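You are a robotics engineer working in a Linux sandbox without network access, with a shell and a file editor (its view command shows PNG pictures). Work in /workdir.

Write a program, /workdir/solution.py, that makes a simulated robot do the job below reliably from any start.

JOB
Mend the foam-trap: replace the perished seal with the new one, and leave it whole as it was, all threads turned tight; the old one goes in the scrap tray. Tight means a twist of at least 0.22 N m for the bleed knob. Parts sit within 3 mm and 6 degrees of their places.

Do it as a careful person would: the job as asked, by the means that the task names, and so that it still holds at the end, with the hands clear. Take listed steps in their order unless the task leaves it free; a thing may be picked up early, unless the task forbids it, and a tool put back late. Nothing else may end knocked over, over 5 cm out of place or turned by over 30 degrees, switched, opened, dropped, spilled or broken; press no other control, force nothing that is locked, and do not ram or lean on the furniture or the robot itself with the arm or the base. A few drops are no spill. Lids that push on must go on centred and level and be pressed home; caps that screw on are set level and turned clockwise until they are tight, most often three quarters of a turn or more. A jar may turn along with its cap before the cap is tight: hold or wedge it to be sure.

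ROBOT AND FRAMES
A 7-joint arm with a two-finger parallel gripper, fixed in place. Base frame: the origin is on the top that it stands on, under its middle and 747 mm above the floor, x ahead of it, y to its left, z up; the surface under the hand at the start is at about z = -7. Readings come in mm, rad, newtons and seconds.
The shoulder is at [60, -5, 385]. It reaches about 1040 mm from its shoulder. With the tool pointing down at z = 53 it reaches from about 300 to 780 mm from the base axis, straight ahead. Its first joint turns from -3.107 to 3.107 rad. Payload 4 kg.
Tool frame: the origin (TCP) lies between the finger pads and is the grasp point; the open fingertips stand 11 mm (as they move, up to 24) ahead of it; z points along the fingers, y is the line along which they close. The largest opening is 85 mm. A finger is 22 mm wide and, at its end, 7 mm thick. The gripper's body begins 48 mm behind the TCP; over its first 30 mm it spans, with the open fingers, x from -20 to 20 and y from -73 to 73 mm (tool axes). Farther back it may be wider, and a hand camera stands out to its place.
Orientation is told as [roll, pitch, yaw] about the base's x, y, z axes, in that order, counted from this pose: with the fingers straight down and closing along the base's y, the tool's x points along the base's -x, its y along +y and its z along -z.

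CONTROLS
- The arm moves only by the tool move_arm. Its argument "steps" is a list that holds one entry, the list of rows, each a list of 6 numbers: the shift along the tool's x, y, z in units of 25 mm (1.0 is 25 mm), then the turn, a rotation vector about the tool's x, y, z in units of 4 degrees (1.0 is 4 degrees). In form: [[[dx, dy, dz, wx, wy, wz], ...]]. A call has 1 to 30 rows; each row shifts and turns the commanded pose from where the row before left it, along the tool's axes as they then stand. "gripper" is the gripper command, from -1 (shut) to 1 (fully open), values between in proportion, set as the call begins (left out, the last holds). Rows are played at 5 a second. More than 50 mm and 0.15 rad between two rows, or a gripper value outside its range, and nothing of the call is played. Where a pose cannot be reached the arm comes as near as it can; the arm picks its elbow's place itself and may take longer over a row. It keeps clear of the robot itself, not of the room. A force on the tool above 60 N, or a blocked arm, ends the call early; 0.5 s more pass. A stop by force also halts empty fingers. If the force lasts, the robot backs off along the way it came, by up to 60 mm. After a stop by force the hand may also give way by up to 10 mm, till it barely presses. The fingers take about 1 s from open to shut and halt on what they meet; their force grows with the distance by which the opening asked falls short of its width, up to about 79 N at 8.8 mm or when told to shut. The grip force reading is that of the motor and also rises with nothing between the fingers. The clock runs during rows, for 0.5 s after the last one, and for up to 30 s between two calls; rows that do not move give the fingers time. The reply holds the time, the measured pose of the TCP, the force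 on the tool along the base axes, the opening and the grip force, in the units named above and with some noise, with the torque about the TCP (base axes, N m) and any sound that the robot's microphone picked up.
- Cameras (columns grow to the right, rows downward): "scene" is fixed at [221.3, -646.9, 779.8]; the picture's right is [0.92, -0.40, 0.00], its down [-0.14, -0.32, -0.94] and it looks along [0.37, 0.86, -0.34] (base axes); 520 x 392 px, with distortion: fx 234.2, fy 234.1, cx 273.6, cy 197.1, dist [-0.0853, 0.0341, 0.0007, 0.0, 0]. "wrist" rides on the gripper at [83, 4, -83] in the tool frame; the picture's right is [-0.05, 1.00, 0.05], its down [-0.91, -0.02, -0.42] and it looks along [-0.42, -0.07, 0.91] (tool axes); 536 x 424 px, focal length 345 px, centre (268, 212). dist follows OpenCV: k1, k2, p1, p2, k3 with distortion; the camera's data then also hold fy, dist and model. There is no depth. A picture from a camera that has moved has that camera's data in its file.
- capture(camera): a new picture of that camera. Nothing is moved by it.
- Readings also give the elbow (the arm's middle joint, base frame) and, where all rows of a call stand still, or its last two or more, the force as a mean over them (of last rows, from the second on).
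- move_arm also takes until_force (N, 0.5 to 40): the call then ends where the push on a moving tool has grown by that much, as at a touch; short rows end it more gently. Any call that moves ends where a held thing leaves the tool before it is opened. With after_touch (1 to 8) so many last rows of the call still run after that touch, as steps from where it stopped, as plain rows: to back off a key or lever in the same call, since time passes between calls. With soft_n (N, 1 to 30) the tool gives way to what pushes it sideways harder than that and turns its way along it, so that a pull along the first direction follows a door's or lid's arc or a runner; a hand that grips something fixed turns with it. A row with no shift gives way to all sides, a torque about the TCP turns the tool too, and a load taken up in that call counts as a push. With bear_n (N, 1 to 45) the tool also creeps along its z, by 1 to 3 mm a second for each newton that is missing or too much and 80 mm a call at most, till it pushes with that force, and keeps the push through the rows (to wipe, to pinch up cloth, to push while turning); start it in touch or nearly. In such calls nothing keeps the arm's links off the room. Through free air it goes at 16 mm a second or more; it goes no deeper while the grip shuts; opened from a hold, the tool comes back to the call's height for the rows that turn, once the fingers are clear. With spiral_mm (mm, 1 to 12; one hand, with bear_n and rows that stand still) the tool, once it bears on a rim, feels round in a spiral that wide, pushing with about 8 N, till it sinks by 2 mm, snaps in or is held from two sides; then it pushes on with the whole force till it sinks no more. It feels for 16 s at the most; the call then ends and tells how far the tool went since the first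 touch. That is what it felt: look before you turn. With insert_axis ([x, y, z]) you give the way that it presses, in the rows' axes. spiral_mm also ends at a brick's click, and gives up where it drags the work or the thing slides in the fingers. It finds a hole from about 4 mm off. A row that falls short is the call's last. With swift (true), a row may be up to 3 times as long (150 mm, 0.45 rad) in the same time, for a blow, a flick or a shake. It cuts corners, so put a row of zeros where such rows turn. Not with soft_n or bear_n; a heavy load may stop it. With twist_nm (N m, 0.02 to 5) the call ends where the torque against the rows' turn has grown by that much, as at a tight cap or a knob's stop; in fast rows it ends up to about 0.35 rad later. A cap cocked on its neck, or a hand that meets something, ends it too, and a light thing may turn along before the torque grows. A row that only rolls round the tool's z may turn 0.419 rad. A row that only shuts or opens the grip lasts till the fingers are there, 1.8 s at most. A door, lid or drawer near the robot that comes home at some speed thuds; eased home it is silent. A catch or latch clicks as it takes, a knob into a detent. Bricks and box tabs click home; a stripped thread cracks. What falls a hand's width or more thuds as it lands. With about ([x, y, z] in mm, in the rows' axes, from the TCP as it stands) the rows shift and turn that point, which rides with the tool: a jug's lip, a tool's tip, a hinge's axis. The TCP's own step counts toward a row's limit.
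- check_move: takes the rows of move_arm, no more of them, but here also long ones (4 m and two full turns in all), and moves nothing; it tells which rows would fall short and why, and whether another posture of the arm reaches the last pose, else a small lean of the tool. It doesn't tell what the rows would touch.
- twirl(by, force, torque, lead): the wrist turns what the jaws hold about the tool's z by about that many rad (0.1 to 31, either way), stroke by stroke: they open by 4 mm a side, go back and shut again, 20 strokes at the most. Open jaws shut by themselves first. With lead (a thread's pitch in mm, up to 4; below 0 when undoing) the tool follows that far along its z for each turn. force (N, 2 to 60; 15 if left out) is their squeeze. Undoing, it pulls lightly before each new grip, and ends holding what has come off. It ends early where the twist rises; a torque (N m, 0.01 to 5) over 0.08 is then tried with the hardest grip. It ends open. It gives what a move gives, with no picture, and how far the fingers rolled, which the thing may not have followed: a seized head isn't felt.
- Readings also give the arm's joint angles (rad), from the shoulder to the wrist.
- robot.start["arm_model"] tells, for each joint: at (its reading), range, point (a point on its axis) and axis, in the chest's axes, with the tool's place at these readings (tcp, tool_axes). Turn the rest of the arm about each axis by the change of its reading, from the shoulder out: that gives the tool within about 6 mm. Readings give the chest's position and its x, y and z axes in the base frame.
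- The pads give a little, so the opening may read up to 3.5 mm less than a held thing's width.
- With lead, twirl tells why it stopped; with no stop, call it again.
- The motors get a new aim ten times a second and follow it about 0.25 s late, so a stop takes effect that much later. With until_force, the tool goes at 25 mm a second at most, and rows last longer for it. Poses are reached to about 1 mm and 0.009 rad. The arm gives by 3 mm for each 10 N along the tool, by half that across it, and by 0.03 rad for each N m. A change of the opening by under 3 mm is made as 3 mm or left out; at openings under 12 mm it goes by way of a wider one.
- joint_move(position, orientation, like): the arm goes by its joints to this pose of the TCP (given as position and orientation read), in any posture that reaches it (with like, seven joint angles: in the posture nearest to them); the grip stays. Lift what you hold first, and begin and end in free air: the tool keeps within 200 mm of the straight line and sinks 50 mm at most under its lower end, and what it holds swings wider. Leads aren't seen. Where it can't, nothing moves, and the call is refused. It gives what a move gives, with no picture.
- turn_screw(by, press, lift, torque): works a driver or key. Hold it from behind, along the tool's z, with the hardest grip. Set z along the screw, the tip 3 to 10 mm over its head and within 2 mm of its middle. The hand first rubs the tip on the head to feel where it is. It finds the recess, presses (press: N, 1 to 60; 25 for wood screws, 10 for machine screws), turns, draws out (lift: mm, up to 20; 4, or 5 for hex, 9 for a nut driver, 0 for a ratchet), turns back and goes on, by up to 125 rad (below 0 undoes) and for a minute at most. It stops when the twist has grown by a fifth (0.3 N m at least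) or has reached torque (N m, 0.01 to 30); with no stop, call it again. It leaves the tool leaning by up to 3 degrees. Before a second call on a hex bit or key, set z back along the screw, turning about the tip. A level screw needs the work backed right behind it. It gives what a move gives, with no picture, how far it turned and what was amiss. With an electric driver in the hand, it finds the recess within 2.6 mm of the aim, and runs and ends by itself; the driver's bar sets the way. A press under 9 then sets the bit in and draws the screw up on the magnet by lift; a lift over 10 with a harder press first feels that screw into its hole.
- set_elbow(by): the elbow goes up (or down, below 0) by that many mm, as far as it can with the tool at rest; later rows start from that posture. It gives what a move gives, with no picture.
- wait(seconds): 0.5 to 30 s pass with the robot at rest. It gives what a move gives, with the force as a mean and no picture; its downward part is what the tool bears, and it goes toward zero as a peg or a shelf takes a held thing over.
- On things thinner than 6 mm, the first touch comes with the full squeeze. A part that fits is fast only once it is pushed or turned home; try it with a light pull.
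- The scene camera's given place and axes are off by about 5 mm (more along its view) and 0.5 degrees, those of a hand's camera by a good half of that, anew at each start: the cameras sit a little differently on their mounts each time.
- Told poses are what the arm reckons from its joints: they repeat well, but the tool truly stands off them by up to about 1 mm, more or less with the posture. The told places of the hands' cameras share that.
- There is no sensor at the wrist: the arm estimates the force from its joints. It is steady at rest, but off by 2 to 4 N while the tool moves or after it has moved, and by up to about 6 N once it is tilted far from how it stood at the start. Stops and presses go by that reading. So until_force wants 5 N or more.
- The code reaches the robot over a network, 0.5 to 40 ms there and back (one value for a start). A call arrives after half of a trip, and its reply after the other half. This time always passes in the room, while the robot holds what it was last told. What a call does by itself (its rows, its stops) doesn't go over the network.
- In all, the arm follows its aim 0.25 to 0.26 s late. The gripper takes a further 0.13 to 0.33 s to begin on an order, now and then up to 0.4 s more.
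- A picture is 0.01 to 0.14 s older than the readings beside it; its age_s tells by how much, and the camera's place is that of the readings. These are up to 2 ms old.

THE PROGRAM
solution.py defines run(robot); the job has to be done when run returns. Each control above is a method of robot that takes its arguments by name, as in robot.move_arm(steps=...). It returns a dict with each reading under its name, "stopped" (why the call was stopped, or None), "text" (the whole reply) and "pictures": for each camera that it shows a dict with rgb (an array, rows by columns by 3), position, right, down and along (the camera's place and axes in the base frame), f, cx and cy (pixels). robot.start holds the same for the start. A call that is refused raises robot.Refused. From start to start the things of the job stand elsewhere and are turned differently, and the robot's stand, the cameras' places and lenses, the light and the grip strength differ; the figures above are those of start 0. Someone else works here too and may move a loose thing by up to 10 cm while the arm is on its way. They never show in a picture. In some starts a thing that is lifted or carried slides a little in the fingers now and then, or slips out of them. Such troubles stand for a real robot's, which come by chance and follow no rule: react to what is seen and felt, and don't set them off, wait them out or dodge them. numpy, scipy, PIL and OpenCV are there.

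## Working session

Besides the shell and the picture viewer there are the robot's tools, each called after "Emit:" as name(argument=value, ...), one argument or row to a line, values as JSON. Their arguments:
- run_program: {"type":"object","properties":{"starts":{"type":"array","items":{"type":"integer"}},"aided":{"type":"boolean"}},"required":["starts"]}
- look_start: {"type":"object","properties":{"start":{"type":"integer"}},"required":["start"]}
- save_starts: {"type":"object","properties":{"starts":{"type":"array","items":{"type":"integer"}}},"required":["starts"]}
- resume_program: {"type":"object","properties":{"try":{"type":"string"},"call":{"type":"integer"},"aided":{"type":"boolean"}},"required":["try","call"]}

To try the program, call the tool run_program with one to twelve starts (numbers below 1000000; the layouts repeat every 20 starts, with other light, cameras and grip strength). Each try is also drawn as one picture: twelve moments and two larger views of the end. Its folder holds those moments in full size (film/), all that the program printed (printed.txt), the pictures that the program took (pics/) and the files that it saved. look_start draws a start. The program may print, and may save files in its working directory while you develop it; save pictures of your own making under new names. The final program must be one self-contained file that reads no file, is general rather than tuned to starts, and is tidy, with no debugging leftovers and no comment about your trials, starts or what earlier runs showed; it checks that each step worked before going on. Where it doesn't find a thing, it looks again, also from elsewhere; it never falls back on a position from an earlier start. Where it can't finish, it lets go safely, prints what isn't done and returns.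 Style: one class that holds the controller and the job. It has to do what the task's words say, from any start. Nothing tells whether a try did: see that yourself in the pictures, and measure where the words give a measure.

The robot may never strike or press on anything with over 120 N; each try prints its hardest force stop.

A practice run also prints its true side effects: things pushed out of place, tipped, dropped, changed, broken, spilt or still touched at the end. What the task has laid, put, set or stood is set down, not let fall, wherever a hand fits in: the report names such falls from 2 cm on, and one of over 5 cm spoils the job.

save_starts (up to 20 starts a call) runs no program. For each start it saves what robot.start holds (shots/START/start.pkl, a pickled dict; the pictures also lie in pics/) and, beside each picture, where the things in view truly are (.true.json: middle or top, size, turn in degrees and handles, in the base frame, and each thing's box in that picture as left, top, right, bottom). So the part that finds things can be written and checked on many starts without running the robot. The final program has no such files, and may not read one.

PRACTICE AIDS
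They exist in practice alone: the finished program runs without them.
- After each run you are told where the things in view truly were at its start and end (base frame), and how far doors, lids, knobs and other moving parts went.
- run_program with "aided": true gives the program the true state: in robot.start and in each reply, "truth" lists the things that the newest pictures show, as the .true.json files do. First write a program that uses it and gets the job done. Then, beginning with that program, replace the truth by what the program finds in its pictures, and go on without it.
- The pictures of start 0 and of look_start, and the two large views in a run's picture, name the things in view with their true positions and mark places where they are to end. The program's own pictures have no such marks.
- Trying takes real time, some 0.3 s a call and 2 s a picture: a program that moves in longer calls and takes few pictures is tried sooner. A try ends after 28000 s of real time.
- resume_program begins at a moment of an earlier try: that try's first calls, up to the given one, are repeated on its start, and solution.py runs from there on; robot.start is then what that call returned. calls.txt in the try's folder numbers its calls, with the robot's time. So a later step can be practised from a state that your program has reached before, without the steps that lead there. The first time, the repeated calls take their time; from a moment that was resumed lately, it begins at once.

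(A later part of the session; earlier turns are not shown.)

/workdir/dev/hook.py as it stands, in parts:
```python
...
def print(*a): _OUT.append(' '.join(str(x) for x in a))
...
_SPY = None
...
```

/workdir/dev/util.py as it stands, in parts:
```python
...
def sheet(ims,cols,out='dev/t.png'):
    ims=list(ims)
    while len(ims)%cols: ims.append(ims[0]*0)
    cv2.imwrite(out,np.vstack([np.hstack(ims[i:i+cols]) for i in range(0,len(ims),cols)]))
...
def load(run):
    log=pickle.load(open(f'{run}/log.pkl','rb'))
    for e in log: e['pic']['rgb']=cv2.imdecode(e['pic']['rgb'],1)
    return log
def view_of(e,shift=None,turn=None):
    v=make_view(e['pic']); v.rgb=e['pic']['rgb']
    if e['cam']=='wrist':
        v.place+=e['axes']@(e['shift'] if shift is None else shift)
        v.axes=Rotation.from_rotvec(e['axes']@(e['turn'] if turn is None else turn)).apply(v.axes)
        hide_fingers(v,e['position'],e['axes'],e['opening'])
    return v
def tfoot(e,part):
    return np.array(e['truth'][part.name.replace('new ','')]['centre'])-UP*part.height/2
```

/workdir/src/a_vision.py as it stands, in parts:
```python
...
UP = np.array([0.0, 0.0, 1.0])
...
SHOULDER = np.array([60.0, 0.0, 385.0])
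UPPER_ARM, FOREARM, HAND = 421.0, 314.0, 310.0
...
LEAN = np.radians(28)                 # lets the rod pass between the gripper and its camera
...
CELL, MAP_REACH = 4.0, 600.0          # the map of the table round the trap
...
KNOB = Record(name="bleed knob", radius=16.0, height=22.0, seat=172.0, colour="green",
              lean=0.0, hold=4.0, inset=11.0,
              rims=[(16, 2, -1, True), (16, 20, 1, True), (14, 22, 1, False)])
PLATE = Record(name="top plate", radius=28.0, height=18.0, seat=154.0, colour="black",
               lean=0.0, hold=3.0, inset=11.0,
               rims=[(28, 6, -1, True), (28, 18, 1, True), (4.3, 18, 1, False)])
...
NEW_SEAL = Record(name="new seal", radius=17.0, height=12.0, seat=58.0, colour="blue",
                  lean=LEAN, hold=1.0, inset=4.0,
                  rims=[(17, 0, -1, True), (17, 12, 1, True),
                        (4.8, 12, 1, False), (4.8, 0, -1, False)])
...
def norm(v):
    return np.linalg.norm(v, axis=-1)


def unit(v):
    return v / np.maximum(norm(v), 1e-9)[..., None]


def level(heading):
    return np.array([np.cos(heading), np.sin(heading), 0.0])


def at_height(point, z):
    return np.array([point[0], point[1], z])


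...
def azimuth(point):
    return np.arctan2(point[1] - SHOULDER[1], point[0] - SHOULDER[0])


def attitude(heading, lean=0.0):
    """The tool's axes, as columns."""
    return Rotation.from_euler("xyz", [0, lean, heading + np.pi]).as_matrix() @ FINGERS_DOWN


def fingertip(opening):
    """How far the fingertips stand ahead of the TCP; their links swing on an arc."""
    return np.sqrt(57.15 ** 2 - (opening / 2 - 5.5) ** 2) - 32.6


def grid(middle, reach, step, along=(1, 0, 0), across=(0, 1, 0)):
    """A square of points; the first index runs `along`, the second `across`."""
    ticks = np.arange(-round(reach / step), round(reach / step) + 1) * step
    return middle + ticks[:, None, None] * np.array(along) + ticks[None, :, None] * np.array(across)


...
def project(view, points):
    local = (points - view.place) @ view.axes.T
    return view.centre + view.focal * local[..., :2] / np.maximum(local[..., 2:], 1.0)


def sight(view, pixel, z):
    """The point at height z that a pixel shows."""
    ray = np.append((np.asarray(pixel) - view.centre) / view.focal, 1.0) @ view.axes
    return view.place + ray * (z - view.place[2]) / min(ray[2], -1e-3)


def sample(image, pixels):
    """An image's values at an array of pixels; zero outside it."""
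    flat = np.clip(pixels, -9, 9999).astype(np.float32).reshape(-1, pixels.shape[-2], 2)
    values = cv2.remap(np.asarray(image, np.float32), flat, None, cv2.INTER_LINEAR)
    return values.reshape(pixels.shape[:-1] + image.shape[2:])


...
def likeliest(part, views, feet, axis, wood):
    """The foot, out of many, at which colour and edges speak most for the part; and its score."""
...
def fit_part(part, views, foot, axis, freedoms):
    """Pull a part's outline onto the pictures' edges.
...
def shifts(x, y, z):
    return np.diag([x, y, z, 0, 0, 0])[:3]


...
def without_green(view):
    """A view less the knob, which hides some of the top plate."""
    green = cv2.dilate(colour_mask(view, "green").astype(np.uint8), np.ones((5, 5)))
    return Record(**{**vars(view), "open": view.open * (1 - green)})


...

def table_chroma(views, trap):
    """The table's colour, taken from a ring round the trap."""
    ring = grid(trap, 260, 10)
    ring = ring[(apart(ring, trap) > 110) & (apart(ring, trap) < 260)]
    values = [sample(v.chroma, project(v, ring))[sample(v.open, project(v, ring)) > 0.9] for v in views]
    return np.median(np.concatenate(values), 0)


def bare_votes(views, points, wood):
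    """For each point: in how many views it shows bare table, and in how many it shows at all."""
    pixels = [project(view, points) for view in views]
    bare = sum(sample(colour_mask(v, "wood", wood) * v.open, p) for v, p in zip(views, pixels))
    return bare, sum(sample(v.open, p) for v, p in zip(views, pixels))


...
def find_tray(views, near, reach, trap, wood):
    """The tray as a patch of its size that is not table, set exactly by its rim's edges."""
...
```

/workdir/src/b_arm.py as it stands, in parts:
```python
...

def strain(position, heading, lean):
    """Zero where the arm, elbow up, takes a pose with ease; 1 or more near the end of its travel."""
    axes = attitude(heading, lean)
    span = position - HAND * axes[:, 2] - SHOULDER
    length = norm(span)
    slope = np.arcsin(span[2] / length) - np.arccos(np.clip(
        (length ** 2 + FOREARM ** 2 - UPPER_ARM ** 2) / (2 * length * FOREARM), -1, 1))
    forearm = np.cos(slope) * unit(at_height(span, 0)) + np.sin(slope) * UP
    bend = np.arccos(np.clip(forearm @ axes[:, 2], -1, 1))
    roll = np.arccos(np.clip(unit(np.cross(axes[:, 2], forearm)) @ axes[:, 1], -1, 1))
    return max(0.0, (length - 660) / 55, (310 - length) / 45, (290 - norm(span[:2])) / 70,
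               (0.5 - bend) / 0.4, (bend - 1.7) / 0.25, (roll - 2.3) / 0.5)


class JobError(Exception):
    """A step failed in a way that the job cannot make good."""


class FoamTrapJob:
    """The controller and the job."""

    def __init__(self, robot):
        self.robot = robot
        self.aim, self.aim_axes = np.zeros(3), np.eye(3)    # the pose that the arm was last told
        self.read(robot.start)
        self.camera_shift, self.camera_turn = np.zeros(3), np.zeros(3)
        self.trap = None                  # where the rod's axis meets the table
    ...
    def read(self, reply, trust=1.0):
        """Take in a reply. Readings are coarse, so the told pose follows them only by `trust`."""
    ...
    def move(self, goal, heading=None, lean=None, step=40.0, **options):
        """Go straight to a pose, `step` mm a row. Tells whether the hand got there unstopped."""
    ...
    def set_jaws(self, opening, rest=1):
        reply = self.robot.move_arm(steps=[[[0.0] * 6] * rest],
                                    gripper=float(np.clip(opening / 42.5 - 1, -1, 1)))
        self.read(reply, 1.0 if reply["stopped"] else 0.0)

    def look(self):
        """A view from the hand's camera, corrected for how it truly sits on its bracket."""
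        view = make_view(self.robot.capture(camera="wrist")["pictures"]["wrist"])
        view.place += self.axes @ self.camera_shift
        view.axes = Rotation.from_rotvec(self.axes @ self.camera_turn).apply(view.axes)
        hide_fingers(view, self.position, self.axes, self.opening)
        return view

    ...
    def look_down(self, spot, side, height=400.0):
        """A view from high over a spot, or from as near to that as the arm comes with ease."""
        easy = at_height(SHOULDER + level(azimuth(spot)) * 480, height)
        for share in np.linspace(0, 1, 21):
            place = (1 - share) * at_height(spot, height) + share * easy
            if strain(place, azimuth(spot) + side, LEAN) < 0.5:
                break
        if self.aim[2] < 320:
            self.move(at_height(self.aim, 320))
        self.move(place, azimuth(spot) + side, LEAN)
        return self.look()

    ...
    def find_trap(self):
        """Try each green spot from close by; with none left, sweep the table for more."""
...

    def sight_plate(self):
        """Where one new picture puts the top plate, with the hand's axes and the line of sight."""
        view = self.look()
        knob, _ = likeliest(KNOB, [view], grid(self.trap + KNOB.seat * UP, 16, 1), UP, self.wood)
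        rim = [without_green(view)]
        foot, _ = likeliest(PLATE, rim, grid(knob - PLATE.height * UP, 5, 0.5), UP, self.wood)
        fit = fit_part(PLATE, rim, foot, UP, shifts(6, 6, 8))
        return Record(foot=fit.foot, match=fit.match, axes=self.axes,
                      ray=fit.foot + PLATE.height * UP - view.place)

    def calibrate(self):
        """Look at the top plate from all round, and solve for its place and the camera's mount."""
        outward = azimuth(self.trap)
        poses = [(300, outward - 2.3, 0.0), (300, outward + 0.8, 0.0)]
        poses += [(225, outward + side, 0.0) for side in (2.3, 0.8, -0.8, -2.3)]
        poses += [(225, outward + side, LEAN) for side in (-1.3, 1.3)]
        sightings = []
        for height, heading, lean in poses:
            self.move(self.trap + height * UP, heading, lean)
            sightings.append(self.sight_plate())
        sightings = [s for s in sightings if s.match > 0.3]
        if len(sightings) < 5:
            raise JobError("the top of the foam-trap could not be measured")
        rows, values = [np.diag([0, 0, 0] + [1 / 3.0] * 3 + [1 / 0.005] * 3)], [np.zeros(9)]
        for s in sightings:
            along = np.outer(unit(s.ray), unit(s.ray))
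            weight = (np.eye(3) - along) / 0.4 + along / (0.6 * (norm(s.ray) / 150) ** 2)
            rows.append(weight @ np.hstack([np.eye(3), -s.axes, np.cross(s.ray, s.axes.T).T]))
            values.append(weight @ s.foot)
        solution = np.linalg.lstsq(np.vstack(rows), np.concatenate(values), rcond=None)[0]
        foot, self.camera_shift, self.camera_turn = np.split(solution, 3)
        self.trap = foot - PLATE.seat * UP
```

```bash
cd /workdir && cat runs/009_start4/trace.txt | cut -c1-260 | head -70; python - <<'E'
import pickle,json
s=pickle.load(open('shots/0/start.pkl','rb'))
print(s.keys()); print(s['arm_model'])
E
```

```text
    #1 joint_move 4.3 [-71.0, -377.8, 419.8] F [-0.1, 0.8, 2.0] Mz 0.13 w 85.1 0.0 q [-1.939, 0.225, -0.038, 1.557, 0.009, 1.363, -0.007]  
  @1 unfold () -> None 
    #2 move_arm 8.0 [191.3, -325.1, 359.9] F [-1.0, 1.0, 0.7] Mz 0.1 w 85.1 0.0 q [-1.688, -0.01, -0.122, 2.162, -0.592, 0.836, 1.454]  
    #4 move_arm 11.6 [87.9, -350.0, 359.7] F [0.6, 0.3, 1.4] Mz 0.04 w 85.1 0.0 q [-2.862, -0.211, -1.489, 2.136, 0.234, 0.705, -1.011]  
  @5 likeliest (bleed knob,None) -> ([ 132.93 -311.16  164.  ],0.41)  TRUE [ 135. -311.  171.] tilt 0
  @5 fit_part (bleed knob) -> {foot=[ 132.91 -310.89  165.9 ] axis=[0. 0. 1.] match=0.40}  TRUE [ 135. -311.  171.] tilt 0
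  @5 fit_part (top plate) -> {foot=[ 132.79 -309.91  144.02] axis=[0. 0. 1.] match=0.49}  TRUE [ 135. -311.  153.] tilt 0
@5 find_trap () -> None 
    #6 move_arm 13.0 [94.5, -344.6, 351.4] F [-0.3, -0.2, 0.7] Mz 0.13 w 85.1 0.0 q [-3.068, -0.426, -1.508, 2.07, -0.14, 0.815, -0.791]  EX {'out of reach, approached as far as the arm can': 'row 3 (row 3: joint 1 at its end (1 is at the shoulder); short by 5
    @7 likeliest (bleed knob) -> ([ 132.79 -308.91  162.02],0.46)  TRUE [ 135. -311.  171.] tilt 0
    @7 likeliest (top plate) -> ([ 133.79 -308.91  144.02],0.46)  TRUE [ 135. -311.  153.] tilt 0
    @7 fit_part (top plate) -> {foot=[ 133.13 -309.49  144.  ] axis=[0. 0. 1.] match=0.74}  TRUE [ 135. -311.  153.] tilt 0
  @7 sight_plate () -> {foot=[ 133.13 -309.49  144.  ] match=0.74} 
    #8 move_arm 15.5 [109.5, -333.1, 330.8] F [-0.7, 1.1, 1.3] Mz 0.02 w 85.1 0.2 q [-3.067, -0.19, -1.506, 2.159, -0.213, 0.721, -0.038]  EX {'out of reach, approached as far as the arm can': 'row 8 (row 8: joint 1 at its end (1 is at the shoulder); short by 
    @9 likeliest (bleed knob) -> ([ 132.79 -309.91  162.02],0.45)  TRUE [ 135. -311.  171.] tilt 0
    @9 likeliest (top plate) -> ([ 133.79 -309.91  144.02],0.48)  TRUE [ 135. -311.  153.] tilt 0
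    @9 fit_part (top plate) -> {foot=[ 133.51 -310.73  143.78] axis=[0. 0. 1.] match=0.76}  TRUE [ 135. -311.  153.] tilt 0
  @9 sight_plate () -> {foot=[ 133.51 -310.73  143.78] match=0.76} 
    #10 move_arm 16.3 [110.0, -332.7, 330.7] F [0.4, 0.5, 1.9] Mz -0.01 w 85.1 0.0 q [-3.056, -0.178, -1.501, 2.162, -0.209, 0.716, 0.0]  EX {'out of reach, approached as far as the arm can': 'row 1 (row 1: joint 1 at its end (1 is at the shoulder); short by 4
    @11 likeliest (bleed knob) -> ([ 132.79 -310.91  162.02],0.44)  TRUE [ 135. -311.  171.] tilt 0
    @11 likeliest (top plate) -> ([ 133.79 -310.41  144.02],0.48)  TRUE [ 135. -311.  153.] tilt 0
    @11 fit_part (top plate) -> {foot=[ 133.58 -311.    143.45] axis=[0. 0. 1.] match=0.73}  TRUE [ 135. -311.  153.] tilt 0
  @11 sight_plate () -> {foot=[ 133.58 -311.    143.45] match=0.73} 
    #12 move_arm 17.1 [110.3, -332.9, 330.1] F [0.0, 1.1, 1.0] Mz 0.1 w 85.1 0.1 q [-3.079, -0.162, -1.52, 2.161, -0.208, 0.714, 0.016]  EX {'out of reach, approached as far as the arm can': 'row 1 (row 1: joint 1 at its end (1 is at the shoulder); short by 9.
    @13 likeliest (bleed knob) -> ([ 133.79 -310.91  162.02],0.44)  TRUE [ 135. -311.  171.] tilt 0
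    @13 likeliest (top plate) -> ([ 133.79 -310.41  144.02],0.46)  TRUE [ 135. -311.  153.] tilt 0
    @13 fit_part (top plate) -> {foot=[ 133.57 -310.87  143.55] axis=[0. 0. 1.] match=0.72}  TRUE [ 135. -311.  153.] tilt 0
  @13 sight_plate () -> {foot=[ 133.57 -310.87  143.55] match=0.72} 
    #14 move_arm 17.8 [110.3, -332.6, 329.7] F [-0.2, 1.2, 1.5] Mz 0.12 w 85.1 0.0 q [-3.077, -0.164, -1.52, 2.162, -0.208, 0.714, 0.016]  EX {'out of reach, approached as far as the arm can': 'row 1 (row 1: joint 1 at its end (1 is at the shoulder); short by 
    @15 likeliest (bleed knob) -> ([ 133.79 -310.91  162.02],0.45)  TRUE [ 135. -311.  171.] tilt 0
    @15 likeliest (top plate) -> ([ 133.79 -310.91  144.02],0.44)  TRUE [ 135. -311.  153.] tilt 0
    @15 fit_part (top plate) -> {foot=[ 133.54 -310.9   143.63] axis=[0. 0. 1.] match=0.73}  TRUE [ 135. -311.  153.] tilt 0
  @15 sight_plate () -> {foot=[ 133.54 -310.9   143.63] match=0.73} 
    #16 move_arm 18.6 [111.1, -332.5, 329.4] F [-0.8, 0.6, 2.0] Mz 0.2 w 85.1 0.0 q [-3.065, -0.182, -1.51, 2.166, -0.215, 0.71, -0.005]  EX {'out of reach, approached as far as the arm can': 'row 1 (row 1: joint 1 at its end (1 is at the shoulder); short by 6
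    @17 likeliest (bleed knob) -> ([ 133.79 -310.91  162.02],0.43)  TRUE [ 135. -311.  171.] tilt 0
    @17 likeliest (top plate) -> ([ 133.79 -309.91  144.02],0.46)  TRUE [ 135. -311.  153.] tilt 0
    @17 fit_part (top plate) -> {foot=[ 133.61 -310.53  143.46] axis=[0. 0. 1.] match=0.73}  TRUE [ 135. -311.  153.] tilt 0
  @17 sight_plate () -> {foot=[ 133.61 -310.53  143.46] match=0.73} 
    #18 move_arm 19.6 [114.4, -331.5, 319.0] F [-0.7, 0.5, 2.5] Mz 0.2 w 85.1 0.1 q [-3.068, -0.255, -1.494, 2.204, -0.314, 0.665, -0.017]  EX {'out of reach, approached as far as the arm can': 'row 2 (row 2: joint 1 at its end (1 is at the shoulder); short by
    @19 likeliest (bleed knob) -> ([ 133.79 -310.91  162.02],0.43)  TRUE [ 135. -311.  171.] tilt 0
    @19 likeliest (top plate) -> ([ 134.29 -309.91  144.02],0.47)  TRUE [ 135. -311.  153.] tilt 0
    @19 fit_part (top plate) -> {foot=[ 133.72 -310.68  143.89] axis=[0. 0. 1.] match=0.72}  TRUE [ 135. -311.  153.] tilt 0
  @19 sight_plate () -> {foot=[ 133.72 -310.68  143.89] match=0.72} 
    #20 move_arm 20.8 [118.0, -328.0, 305.2] F [-0.7, 0.4, 1.4] Mz 0.04 w 85.1 0.0 q [-3.065, -0.171, -1.515, 2.288, -0.337, 0.534, 0.271]  EX {'out of reach, approached as far as the arm can': 'row 3 (row 3: joint 1 at its end (1 is at the shoulder); short by
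    @21 likeliest (bleed knob) -> ([ 133.79 -311.91  162.02],0.43)  TRUE [ 135. -311.  171.] tilt 0
    @21 likeliest (top plate) -> ([ 133.79 -311.41  144.02],0.44)  TRUE [ 135. -311.  153.] tilt 0
    @21 fit_part (top plate) -> {foot=[ 133.64 -311.81  144.78] axis=[0. 0. 1.] match=0.70}  TRUE [ 135. -311.  153.] tilt 0
  @21 sight_plate () -> {foot=[ 133.64 -311.81  144.78] match=0.70} 
@21 calibrate () -> None 
    #22 move_arm 21.6 [118.6, -327.9, 320.4] F [-0.5, 0.5, 0.4] Mz -0.06 w 85.1 0.0 q [-2.869, -0.171, -1.314, 2.26, -0.325, 0.59, 0.257]  
    #23 move_arm 26.3 [253.5, -256.4, 400.5] F [-0.1, -0.1, 0.1] Mz -0.02 w 85.1 0.1 q [-2.054, 0.346, -0.976, 1.747, -0.18, 1.363, 1.96]  
    #25 move_arm 30.5 [166.4, -436.1, 399.4] F [0.4, 0.8, 0.9] Mz 0.0 w 85.1 0.0 q [-1.936, 0.075, -0.63, 1.944, 0.079, 0.649, -0.066]  
    #27 move_arm 34.7 [6.1, -318.1, 399.7] F [1.1, -0.2, 0.6] Mz 0.13 w 85.1 0.1 q [-1.541, 0.216, -0.23, 1.763, 0.447, 1.471, -2.288]  
    #29 move_arm 39.9 [135.1, -310.1, 291.5] F [-0.1, 0.6, 0.5] Mz 0.13 w 85.1 0.0 q [-1.662, 0.199, -0.374, 2.065, 0.087, 0.89, -0.093]  
    #30 move_arm 41.4 [135.6, -310.1, 291.3] F [0.2, 0.5, 0.3] Mz 0.15 w 42.2 0.1 q [-1.66, 0.201, -0.374, 2.065, 0.089, 0.89, -0.093]  
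    #31 move_arm 42.6 [135.7, -309.5, 196.4] F [-0.4, 0.0, 1.5] Mz 0.17 w 42.2 0.0 q [-1.585, 0.407, -0.316, 2.21, 0.229, 0.555, -0.232]  
    #32 move_arm 44.8 [135.1, -310.2, 193.5] F [0.4, -0.2, 2.0] Mz 0.18 w 42.2 0.1 q [-1.581, 0.414, -0.309, 2.213, 0.234, 0.543, -0.234] STOP stopped in row 8: the force on the tool changed by as much as was asked; the commanded pose now lies on the ro 
TOUCH -0.8796553281302408 [ 0.4 -0.2  2. ] [ 135.6  -309.97   -8.66] {'name': 'top plate', 'centre': [135.0, -311.0, 162.0], 'size': [56.0, 56.0, 18.0], 'yaw': -84.0, 'tilt': 0, 'foot_top_z': [153.0, 171.0]}
    #33 move_arm 45.7 [135.7, -309.5, 251.2] F [-0.3, -1.0, 0.6] Mz 0.1 w 42.2 0.1 q [-1.628, 0.278, -0.358, 2.135, 0.141, 0.75, -0.148]  
dict_keys(['stopped', 'text', 't', 'position', 'orientation', 'wrist_force', 'moment', 'gripper_width', 'finger_force', 'joint angles', 'elbow', 'chest position', 'chest axes', 'pictures', 'arm_model'])
{'at': [0.04259, 0.28833, -0.60231, 1.51198, 0.16371, 1.39347, 2.48622], 'range': [[-3.05433, 3.05433], [-2.19911, 2.19911], [-3.05433, 3.05433], [0.03491, 2.53073], [-3.05433, 3.05433], [-2.04204, 2.04204], [-3.05433, 3.05433]], 'point': [[60.0, 0.0, -128.3], [60.2, -5.4, 0.0], [120.3, -9.2, 201.7], [176.4, -1.5, 404.4], [335.4, 128.5, 368.5], [418.0, 192.1, 349.7], [417.6, 192.2, 182.2]], 'axis': [[0.0, 0.0, 1.0], [-0.0427, 0.9991, 0.0], [-0.2841, -0.0121, -0.9587], [-0.5777, 0.8002, 0.1611], [-0.7806, -0.5993, 0.1776], [-0.6089, 0.7932, 0.0007], [0.0013, 0.0002, 1.0]], 'slides': [False, False, False, False, False, False, False], 'tcp': [417.4, 192.2, 40.2], 'tool_axes': [[-1.0, 0.0007, 0.0013], [0.0007, 1.0, -0.0002], [-0.0013, -0.0002, -1.0]]}
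```

View /workdir/start0/pics/000_scene.png

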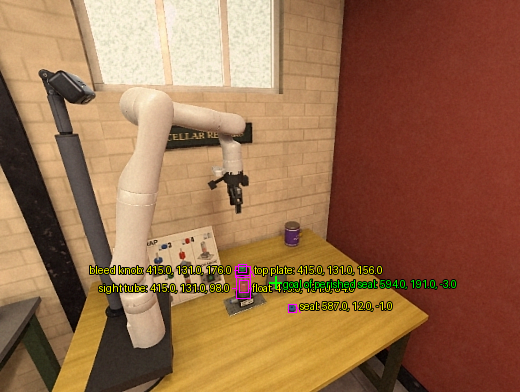

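```bash
cd /workdir && python - <<'E'
import json,glob,numpy as np
for s in range(20):
    T={}
    for f in glob.glob(f'shots/{s}/**/*.true.json',recursive=True):
        d=json.load(open(f))
        for t in (d if isinstance(d,list) else d.get('things',d)):
            T.setdefault(t['name'],t)
    out=[]
    for n in ('top plate','seal','scrap tray','leaflet','line powder tin'):
        if n in T:
            c=T[n].get('centre',T[n].get('top')); out.append('%s r%3.0f az%5.2f'%(n[:7],np.hypot(c[0]-60,c[1]),np.arctan2(c[1],c[0]-60)))
        else: out.append(n[:7]+' -')
    print(s,' | '.join(out), [k for k in T if k not in ('top plate','seal','scrap tray','leaflet','line powder tin','float','perished seal','sight tube','bleed knob')])
E
```

```text
0 top pla r378 az 0.35 | seal r527 az 0.02 | scrap t r567 az 0.34 | leaflet - | line po - []
1 top pla r439 az 1.00 | seal r645 az 1.03 | scrap t r672 az 0.79 | leaflet r403 az 1.72 | line po - []
2 top pla r446 az 0.71 | seal r470 az 0.39 | scrap t r723 az 0.65 | leaflet - | line po - []
3 top pla r464 az 0.61 | seal r497 az 0.21 | scrap t r700 az 0.45 | leaflet - | line po - []
4 top pla r320 az-1.33 | seal r436 az-1.50 | scrap t r566 az-1.30 | leaflet - | line po - []
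5 top pla r335 az 0.63 | seal r463 az 0.31 | scrap t r612 az 0.41 | leaflet r456 az 1.33 | line po - []
6 top pla r335 az-1.16 | seal r543 az-1.18 | scrap t r552 az-1.41 | leaflet - | line po - []
7 top pla r383 az 0.49 | seal r562 az 0.56 | scrap t r637 az 0.42 | leaflet - | line po - []
8 top pla r339 az-1.36 | seal r539 az-1.70 | scrap t r664 az-1.43 | leaflet - | line po - []
9 top pla r390 az 0.21 | seal r612 az-0.04 | scrap t r583 az 0.19 | leaflet - | line po - []
10 top pla r425 az 0.11 | seal r516 az-0.18 | scrap t r723 az-0.06 | leaflet - | line po - []
11 top pla r494 az 0.78 | seal r553 az 0.41 | scrap t r692 az 0.61 | leaflet - | line po - []
12 top pla r415 az 1.64 | seal r580 az 1.43 | scrap t r699 az 1.25 | leaflet - | line po - []
13 top pla r413 az 0.78 | seal r565 az 0.69 | scrap t r520 az 0.40 | leaflet - | line po - []
14 top pla r412 az 0.48 | seal r549 az 0.24 | scrap t r705 az 0.16 | leaflet - | line po - []
15 top pla r358 az 0.63 | seal r371 az 0.19 | scrap t r567 az 0.11 | leaflet - | line po - []
16 top pla r355 az 0.49 | seal r620 az 0.43 | scrap t r672 az 0.25 | leaflet - | line po - []
17 top pla r420 az 0.50 | seal r602 az 0.52 | scrap t r662 az 0.25 | leaflet - | line po - []
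18 top pla r607 az 1.22 | seal r494 az 1.16 | scrap t r403 az 0.96 | leaflet - | line po r657 az 0.27 []
19 top pla r553 az 0.32 | seal r502 az 0.02 | scrap t r361 az 0.25 | leaflet - | line po - []
```

```bash
cd /workdir && python - <<'E'
import re
s=open('src/b_arm.py').read()
a=s.index('def strain'); b=s.index('class FoamTrapJob')
s=s[:a]+'''def strain(position, heading, lean):
    """Zero where the arm, elbow up, takes a pose with ease; 1 or more near the end of its travel."""
    axes = attitude(heading, lean)
    span = position - HAND * axes[:, 2] - SHOULDER
    length = norm(span)
    stoop = np.arccos(span[2] / length) - np.arccos(np.clip(
        (length ** 2 + UPPER_ARM ** 2 - FOREARM ** 2) / (2 * length * UPPER_ARM), -1, 1))
    forearm = unit(span - UPPER_ARM * (np.sin(stoop) * unit(at_height(span, 0)) + np.cos(stoop) * UP))
    bend = np.arccos(np.clip(forearm @ axes[:, 2], -1, 1))
    roll = np.arccos(np.clip(unit(np.cross(axes[:, 2], forearm)) @ axes[:, 1], -1, 1))
    return max(0.0, (length - 660) / 55, (320 - length) / 55, (0.22 - stoop) / 0.2,
               (0.5 - bend) / 0.4, (bend - 1.7) / 0.25, (roll - 2.3) / 0.5)


'''+s[b:]
s=s.replace('JobError','RuntimeError')
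s=s.replace('level(azimuth(spot)) * 480','level(azimuth(spot)) * 520')
a=s.index('    def sight_plate')
s=s[:a]+'''    def sight_plate(self):
        """Where one new picture puts the top plate, with the hand's axes and the line of sight."""
        view = self.look()
        feet = np.array([grid(self.trap + (KNOB.seat + z) * UP, 14, 1) for z in range(-12, 13, 6)])
        knob, _ = likeliest(KNOB, [view], feet, UP, self.wood)
        knob = fit_part(KNOB, [view], knob, UP, shifts(6, 6, 8)).foot
        rim = [without_green(view)]
        foot, _ = likeliest(PLATE, rim, grid(knob - PLATE.height * UP, 5, 0.5), UP, self.wood)
        fit = fit_part(PLATE, rim, foot, UP, shifts(6, 6, 8))
        return Record(foot=fit.foot, match=fit.match, axes=self.axes,
                      ray=fit.foot + PLATE.height * UP - view.place)

    def calibrate(self):
        """Look at the top plate from all round and touch it: that fixes the trap and the camera."""
        outward = azimuth(self.trap)
        sightings = []
        for height, side, lean in ((300, -2.3, 0), (230, -2.3, 0), (230, -1.6, LEAN), (230, -0.8, 0),
                                   (230, 0.8, 0), (230, 1.6, LEAN), (230, 2.3, 0), (300, 0.8, 0)):
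            self.move(self.trap + height * UP, outward + side, lean)
            sightings.append(self.sight_plate())
        sightings = [s for s in sightings if s.match > 0.3]
        if len(sightings) < 5:
            raise RuntimeError("the top of the foam-trap could not be measured")
        foot = solve_mount(sightings, self.trap[2] + PLATE.seat, 20.0)[0]
        straddle = 2 * KNOB.radius + 10
        touch = foot + (PLATE.height + fingertip(straddle)) * UP
        self.set_jaws(straddle)
        self.move(touch + 8 * UP, outward, 0.0)
        if self.move(touch - 8 * UP, step=1.0, until_force=6):
            raise RuntimeError("the top plate was not felt where it was seen")
        felt = self.position[2] - fingertip(self.opening) - PLATE.height
        foot, self.camera_shift, self.camera_turn = solve_mount(sightings, felt, 0.2)
        self.trap = foot - PLATE.seat * UP
        self.move(touch + 40 * UP)
'''
open('src/b_arm.py','w').write(s)
v=open('src/a_vision.py').read()
v=v.replace('''def table_chroma(''','''def solve_mount(sightings, height, doubt):
    """The foot that all sightings agree on, and the camera's shift and turn that make them agree."""
    rows = [np.diag([0, 0, 1 / doubt] + [1 / 3.0] * 3 + [1 / 0.005] * 3)]
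    values = [rows[0][2] * height]
    for s in sightings:
        along = np.outer(unit(s.ray), unit(s.ray))
        weight = (np.eye(3) - along) / 0.4 + along / (0.6 * (norm(s.ray) / 150) ** 2)
        rows.append(weight @ np.hstack([np.eye(3), -s.axes, np.cross(s.ray, s.axes.T).T]))
        values.append(weight @ s.foot)
    return np.split(np.linalg.lstsq(np.vstack(rows), np.concatenate(values), rcond=None)[0], 3)


def table_chroma(''')
open('src/a_vision.py','w').write(v)
E
cat > dev/main1.py <<'E'
def _main(job):
    job.find_trap(); job.calibrate()
    job.set_jaws(85)
    for side in (1.75,0,-1.75):
        job.look_down(job.trap+150*level(azimuth(job.trap)+side),side)
    print('ERR',job.trap+163*UP-_SPY.truth['top plate']['centre'], 'short', sum('EX {' in l for l in _OUT))
E
cat src/a_vision.py src/b_arm.py dev/hook.py dev/main1.py > solution.py; python -c "import solution"
```

```text
(no output)
```

Emit:
run_program(
  starts=[24,21,22,25,26,28,30,32,35,39],
  aided=true,
)

```text
start 24: the program ran to its end; ended at 60 s after 33 calls; force stops 0; side effects: none; picture: runs/010_start24/film.png
truly, at the start (base frame, mm): seal middle [92.0, -435.0, 5.0], turned -178.0 degrees; float middle [135.0, -311.0, 90.0], turned -84.0 degrees; sight tube middle [135.0, -311.0, 104.0], turned -84.0 degrees; top plate middle [135.0, -311.0, 162.0], turned -84.0 degrees; bleed knob middle [135.0, -311.0, 182.0], turned -84.0 degrees; scrap tray top [214.0, -545.0, 3.0], turned -121.0 degrees; leaflet middle [372.0, -40.0, 132.0], turned -82.0 degrees; scrap tray middle [214.0, -545.0, 12.0], turned -121.0 degrees
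truly, at the end (base frame, mm): seal middle [92.0, -435.0, 5.0], turned -178.0 degrees; float middle [135.0, -311.0, 90.0], turned -84.0 degrees; sight tube middle [135.0, -311.0, 104.0], turned -84.0 degrees; top plate middle [135.0, -311.0, 162.0], turned -84.0 degrees; bleed knob middle [135.0, -311.0, 182.0], turned -84.0 degrees; perished seal middle [135.0, -311.0, 63.0], turned -84.0 degrees; scrap tray top [214.0, -545.0, 3.0], turned -121.0 degrees
ERR [ 0.01  0.4  -0.19] short 0
END real 58 s, pics 13 trap [ 135.01 -310.6    -1.19] [-3.05 -0.61  1.91] [ 0.63 -4.7  -0.23]

start 21: the program ran to its end; ended at 62 s after 33 calls; force stops 0; side effects: none; picture: runs/010_start21/film.png
truly, at the start (base frame, mm): seal middle [390.0, 554.0, 2.0], turned -82.0 degrees; float middle [297.0, 369.0, 87.0], turned 39.0 degrees; sight tube middle [297.0, 369.0, 101.0], turned 39.0 degrees; top plate middle [297.0, 369.0, 159.0], turned 39.0 degrees; bleed knob middle [297.0, 369.0, 180.0], turned 90.0 degrees; scrap tray top [535.0, 475.0, 0.0], turned 9.0 degrees
truly, at the end (base frame, mm): seal middle [390.0, 554.0, 2.0], turned -82.0 degrees; float middle [297.0, 369.0, 87.0], turned 39.0 degrees; sight tube middle [297.0, 369.0, 101.0], turned 39.0 degrees; top plate middle [297.0, 369.0, 159.0], turned 39.0 degrees; bleed knob middle [297.0, 369.0, 180.0], turned 90.0 degrees; perished seal middle [297.0, 369.0, 60.0], turned 39.0 degrees; scrap tray top [535.0, 475.0, 0.0], turned 9.0 degrees
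ERR [ 0.64 -1.03 -0.25] short 0
END real 56 s, pics 13 trap [297.64 367.97  -4.25] [-2.4  -0.98 -4.21] [ 4.06 -2.63 -0.54]

start 22: the program ran to its end; ended at 63 s after 33 calls; force stops 0; side effects: none; picture: runs/010_start22/film.png
truly, at the start (base frame, mm): seal middle [495.0, 177.0, -4.0], turned 170.0 degrees; float middle [398.0, 291.0, 81.0], turned 11.0 degrees; sight tube middle [398.0, 291.0, 95.0], turned 11.0 degrees; top plate middle [398.0, 291.0, 153.0], turned 11.0 degrees; bleed knob middle [398.0, 291.0, 173.0], turned 11.0 degrees; scrap tray top [637.0, 436.0, -6.0], turned 24.0 degrees
truly, at the end (base frame, mm): seal middle [495.0, 177.0, -4.0], turned 170.0 degrees; float middle [398.0, 291.0, 81.0], turned 11.0 degrees; sight tube middle [398.0, 291.0, 95.0], turned 11.0 degrees; top plate middle [398.0, 291.0, 153.0], turned 11.0 degrees; bleed knob middle [398.0, 291.0, 173.0], turned 11.0 degrees; perished seal middle [398.0, 291.0, 54.0], turned 11.0 degrees; scrap tray top [637.0, 436.0, -6.0], turned 24.0 degrees
ERR [1.15 0.05 0.34] short 0
END real 59 s, pics 13 trap [399.15 291.05  -9.66] [-2.81  1.36 -2.07] [-3.34  4.8   2.14]

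start 25: the program ran to its end; ended at 61 s after 33 calls; force stops 0; side effects: none; picture: runs/010_start25/film.png
truly, at the start (base frame, mm): seal middle [501.0, 141.0, -4.0], turned -147.0 degrees; float middle [331.0, 197.0, 81.0], turned -7.0 degrees; sight tube middle [331.0, 197.0, 95.0], turned -7.0 degrees; top plate middle [331.0, 197.0, 153.0], turned -7.0 degrees; bleed knob middle [331.0, 197.0, 175.0], turned 66.0 degrees; perished seal middle [331.0, 197.0, 54.0], turned -7.0 degrees; scrap tray top [622.0, 243.0, -6.0], turned 18.0 degrees; leaflet middle [168.0, 443.0, 123.0], turned -7.0 degrees
truly, at the end (base frame, mm): seal middle [501.0, 141.0, -4.0], turned -147.0 degrees; float middle [331.0, 197.0, 81.0], turned -7.0 degrees; sight tube middle [331.0, 197.0, 95.0], turned -6.0 degrees; top plate middle [331.0, 197.0, 153.0], turned -6.0 degrees; bleed knob middle [331.0, 197.0, 175.0], turned 66.0 degrees; perished seal middle [331.0, 197.0, 54.0], turned -7.0 degrees; scrap tray top [622.0, 243.0, -6.0], turned 18.0 degrees
ERR [-0.51 -0.02  0.38] short 0
END real 56 s, pics 13 trap [330.49 196.98  -9.62] [-2.68 -0.66 -1.84] [-1.4  -3.07 -0.09]

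start 26: the program ran to its end; ended at 60 s after 33 calls; force stops 0; side effects: none; picture: runs/010_start26/film.png
truly, at the start (base frame, mm): seal middle [265.0, -503.0, 6.0], turned -172.0 degrees; float middle [194.0, -307.0, 91.0], turned -89.0 degrees; sight tube middle [194.0, -307.0, 105.0], turned -89.0 degrees; top plate middle [194.0, -307.0, 163.0], turned -89.0 degrees; bleed knob middle [194.0, -307.0, 184.0], turned 38.0 degrees; perished seal middle [194.0, -307.0, 64.0], turned -89.0 degrees; scrap tray top [151.0, -543.0, 4.0], turned 81.0 degrees
truly, at the end (base frame, mm): seal middle [265.0, -503.0, 6.0], turned -172.0 degrees; float middle [194.0, -307.0, 91.0], turned -89.0 degrees; sight tube middle [194.0, -307.0, 105.0], turned -89.0 degrees; top plate middle [194.0, -307.0, 163.0], turned -89.0 degrees; bleed knob middle [194.0, -307.0, 184.0], turned 38.0 degrees; perished seal middle [194.0, -307.0, 64.0], turned -89.0 degrees; scrap tray top [151.0, -543.0, 4.0], turned 81.0 degrees
ERR [ 0.33 -0.4  -0.37] short 0
END real 54 s, pics 13 trap [ 194.33 -307.4    -0.37] [ 0.49 -0.11  0.65] [-2.49  8.05  2.95]

start 28: the program ran to its end; ended at 59 s after 33 calls; force stops 0; side effects: none; picture: runs/010_start28/film.png
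truly, at the start (base frame, mm): seal middle [-10.0, -534.0, 4.0], turned 32.0 degrees; float middle [132.0, -331.0, 89.0], turned -94.0 degrees; sight tube middle [132.0, -331.0, 103.0], turned -94.0 degrees; top plate middle [132.0, -331.0, 161.0], turned -94.0 degrees; bleed knob middle [132.0, -331.0, 181.0], turned -94.0 degrees; scrap tray top [156.0, -657.0, 2.0], turned -123.0 degrees
truly, at the end (base frame, mm): seal middle [-10.0, -534.0, 4.0], turned 32.0 degrees; float middle [132.0, -331.0, 89.0], turned -94.0 degrees; sight tube middle [132.0, -331.0, 103.0], turned -94.0 degrees; top plate middle [132.0, -331.0, 161.0], turned -94.0 degrees; bleed knob middle [132.0, -331.0, 181.0], turned -94.0 degrees; perished seal middle [132.0, -331.0, 62.0], turned -94.0 degrees; scrap tray top [156.0, -657.0, 2.0], turned -123.0 degrees
ERR [ 0.65 -0.29 -0.32] short 0
END real 54 s, pics 13 trap [ 132.65 -331.29   -2.32] [-1.03  3.87 -2.27] [-1.68 -2.14  0.56]

start 30: the program ran to its end; ended at 61 s after 33 calls; force stops 0; side effects: none; picture: runs/010_start30/film.png
truly, at the start (base frame, mm): seal middle [567.0, -94.0, 0.0], turned -70.0 degrees; float middle [483.0, 45.0, 85.0], turned -7.0 degrees; sight tube middle [483.0, 45.0, 99.0], turned -7.0 degrees; top plate middle [483.0, 45.0, 157.0], turned -7.0 degrees; bleed knob middle [483.0, 45.0, 177.0], turned 122.0 degrees; perished seal middle [483.0, 45.0, 58.0], turned -7.0 degrees; scrap tray top [782.0, -43.0, -2.0], turned 23.0 degrees; leaflet middle [216.0, 272.0, 126.0], turned -5.0 degrees
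truly, at the end (base frame, mm): seal middle [567.0, -94.0, 0.0], turned -70.0 degrees; float middle [483.0, 45.0, 85.0], turned -7.0 degrees; sight tube middle [483.0, 45.0, 99.0], turned -7.0 degrees; top plate middle [483.0, 45.0, 157.0], turned -7.0 degrees; bleed knob middle [483.0, 45.0, 177.0], turned 122.0 degrees; perished seal middle [483.0, 45.0, 58.0], turned -7.0 degrees; scrap tray top [782.0, -43.0, -2.0], turned 23.0 degrees
ERR [ 0.75 -0.49 -0.62] short 0
END real 55 s, pics 13 trap [483.75  44.51  -6.62] [ 3.85 -1.02 -4.88] [-2.92 -1.35  0.67]

start 32: the program ran to its end; ended at 60 s after 33 calls; force stops 0; side effects: none; picture: runs/010_start32/film.png
truly, at the start (base frame, mm): seal middle [144.0, 574.0, 2.0], turned -63.0 degrees; float middle [31.0, 414.0, 87.0], turned 57.0 degrees; sight tube middle [31.0, 414.0, 101.0], turned 57.0 degrees; top plate middle [31.0, 414.0, 159.0], turned 57.0 degrees; bleed knob middle [31.0, 414.0, 180.0], turned 160.0 degrees; scrap tray top [277.0, 664.0, 0.0], turned 12.0 degrees
truly, at the end (base frame, mm): seal middle [144.0, 574.0, 2.0], turned -63.0 degrees; float middle [31.0, 414.0, 87.0], turned 57.0 degrees; sight tube middle [31.0, 414.0, 101.0], turned 57.0 degrees; top plate middle [31.0, 414.0, 159.0], turned 57.0 degrees; bleed knob middle [31.0, 414.0, 180.0], turned 160.0 degrees; perished seal middle [31.0, 414.0, 60.0], turned 57.0 degrees; scrap tray top [277.0, 664.0, 0.0], turned 12.0 degrees
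ERR [-0.47 -0.79 -0.83] short 0
END real 56 s, pics 13 trap [ 30.53 413.21  -4.83] [ 1.38 -0.62 -2.13] [-4.33  0.34  0.53]

start 35: the program ran to its end; ended at 61 s after 33 calls; force stops 0; side effects: none; picture: runs/010_start35/film.png
truly, at the start (base frame, mm): seal middle [425.0, 69.0, -1.0], turned 97.0 degrees; float middle [350.0, 210.0, 84.0], turned -4.0 degrees; sight tube middle [350.0, 210.0, 98.0], turned -4.0 degrees; top plate middle [350.0, 210.0, 156.0], turned -4.0 degrees; bleed knob middle [350.0, 210.0, 176.0], turned -4.0 degrees; perished seal middle [350.0, 210.0, 57.0], turned -4.0 degrees; scrap tray top [624.0, 61.0, -3.0], turned -36.0 degrees
truly, at the end (base frame, mm): seal middle [425.0, 69.0, -1.0], turned 97.0 degrees; float middle [350.0, 210.0, 84.0], turned -4.0 degrees; sight tube middle [350.0, 210.0, 98.0], turned -4.0 degrees; top plate middle [350.0, 210.0, 156.0], turned -4.0 degrees; bleed knob middle [350.0, 210.0, 176.0], turned -4.0 degrees; perished seal middle [350.0, 210.0, 57.0], turned -4.0 degrees; scrap tray top [624.0, 61.0, -3.0], turned -36.0 degrees
ERR [-0.5  -0.42  0.27] short 0
END real 56 s, pics 13 trap [349.5  209.58  -6.73] [ 3.91 -2.29 -5.63] [1.73 6.74 1.06]

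start 39: the program ran to its end; ended at 59 s after 33 calls; force stops 0; side effects: none; picture: runs/010_start39/film.png
truly, at the start (base frame, mm): seal middle [562.0, 9.0, 4.0], turned 43.0 degrees; float middle [584.0, 176.0, 89.0], turned -134.0 degrees; sight tube middle [584.0, 176.0, 103.0], turned -134.0 degrees; top plate middle [584.0, 176.0, 161.0], turned -134.0 degrees; bleed knob middle [584.0, 176.0, 181.0], turned -134.0 degrees; perished seal middle [584.0, 176.0, 62.0], turned -134.0 degrees; scrap tray top [411.0, 89.0, 2.0], turned -139.0 degrees
truly, at the end (base frame, mm): seal middle [562.0, 9.0, 4.0], turned 43.0 degrees; float middle [584.0, 176.0, 89.0], turned -134.0 degrees; sight tube middle [584.0, 176.0, 103.0], turned -134.0 degrees; top plate middle [584.0, 176.0, 161.0], turned -134.0 degrees; bleed knob middle [584.0, 176.0, 181.0], turned -134.0 degrees; perished seal middle [584.0, 176.0, 62.0], turned -134.0 degrees; scrap tray top [411.0, 89.0, 2.0], turned -139.0 degrees; scrap tray middle [411.0, 89.0, 11.0], turned -139.0 degrees
ERR [-1.04 -0.2  -0.21] short 0
END real 58 s, pics 13 trap [582.96 175.8   -2.21] [-3.68  2.14  3.33] [-0.16  5.79 -4.26]
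```

```bash
cd /workdir && cat > dev/t3.py <<'E'
from util import *
ims=[]
for run in sorted(glob.glob('runs/%s_*'%sys.argv[1])):
    log=load(run); es=[e for e in log if not e['ctx'] or e['ctx'][-1].startswith('survey')][:3]; views=[view_of(e) for e in es]; trap=es[0]['trap']; T=es[-1]['truth']
    t0=time.time()
    wood=table_chroma(views,trap)
    tray=find_tray(views,trap,450,trap,wood); t1=time.time()
    foot,score=likeliest(NEW_SEAL,views,grid(trap,450,2.5),UP,wood); fit=fit_part(NEW_SEAL,views,foot,UP,shifts(4,4,.3)); t2=time.time()
    tt=T['scrap tray']; tc=np.array(tt.get('centre',tt.get('top')))
    print(run,'wood',wood,'tray err',(tray.middle-tc)[:2],'%.1f'%((np.degrees(tray.turn)-tt['yaw']+45)%90-45),'score %.2f'%tray.score,'| seal',fit.foot-tfoot(es[-1],NEW_SEAL),'%.2f %.2f'%(score,fit.match),'%.1f %.1f s'%(t1-t0,t2-t1))
    cells=grid(trap,MAP_REACH,CELL); bare,seen=bare_votes(views,cells,wood)
    rgb=sum(sample(v.rgb*v.open[...,None],project(v,cells)) for v in views)/np.maximum(seen,1e-3)[...,None]
    m=np.dstack([(bare>0.5)*255,(bare>seen-0.5)*(seen>0.5)*255,(seen>0.5)*128])
    ims+=[rgb[...,::-1].astype(np.uint8),m.astype(np.uint8)]
sheet(ims,6)
E
python dev/t3.py 010
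```

```text
runs/010_start21 wood [0.35 0.68] tray err [-0.36 -0.03] -0.5 score 0.65 | seal [ 1.83 -2.19 -0.19] 0.51 0.53 0.5 0.2 s
runs/010_start22 wood [0.23 0.55] tray err [0.65 1.55] 0.5 score 0.62 | seal [ 1.53 -1.97  0.36] 0.49 0.65 0.5 0.2 s
runs/010_start24 wood [0.36 0.29] tray err [ 1.01 -0.1 ] 1.0 score 0.64 | seal [-1.67  1.1  -0.27] 0.52 0.67 0.4 0.2 s
runs/010_start25 wood [0.34 0.14] tray err [0.49 0.98] 0.5 score 0.64 | seal [-0.6  -0.14  0.46] 0.54 0.64 0.4 0.2 s
runs/010_start26 wood [0.15 0.7 ] tray err [-0.67  1.1 ] 0.5 score 0.65 | seal [ 0.52 -2.47 -0.36] 0.55 0.89 0.4 0.2 s
runs/010_start28 wood [0.41 0.41] tray err [2.15 2.21] 0.0 score 0.59 | seal [ 0.5   0.69 -0.32] 0.50 0.61 0.4 0.2 s
runs/010_start30 wood [0.32 0.48] tray err [1.75 1.01] 0.0 score 0.67 | seal [ 1.13 -1.84 -0.5 ] 0.56 0.81 0.4 0.2 s
runs/010_start32 wood [0.36 0.31] tray err [-2.97 -0.29] -0.5 score 0.60 | seal [-0.7  -1.07 -0.87] 0.50 0.71 0.4 0.2 s
runs/010_start35 wood [0.3  0.17] tray err [-1.    0.58] -1.0 score 0.65 | seal [-0.71  0.57  0.29] 0.54 0.61 0.4 0.2 s
runs/010_start39 wood [0.33 0.55] tray err [ 0.46 -1.2 ] 0.5 score 0.63 | seal [-1.68 -2.28 -0.22] 0.54 0.88 0.4 0.2 s
```

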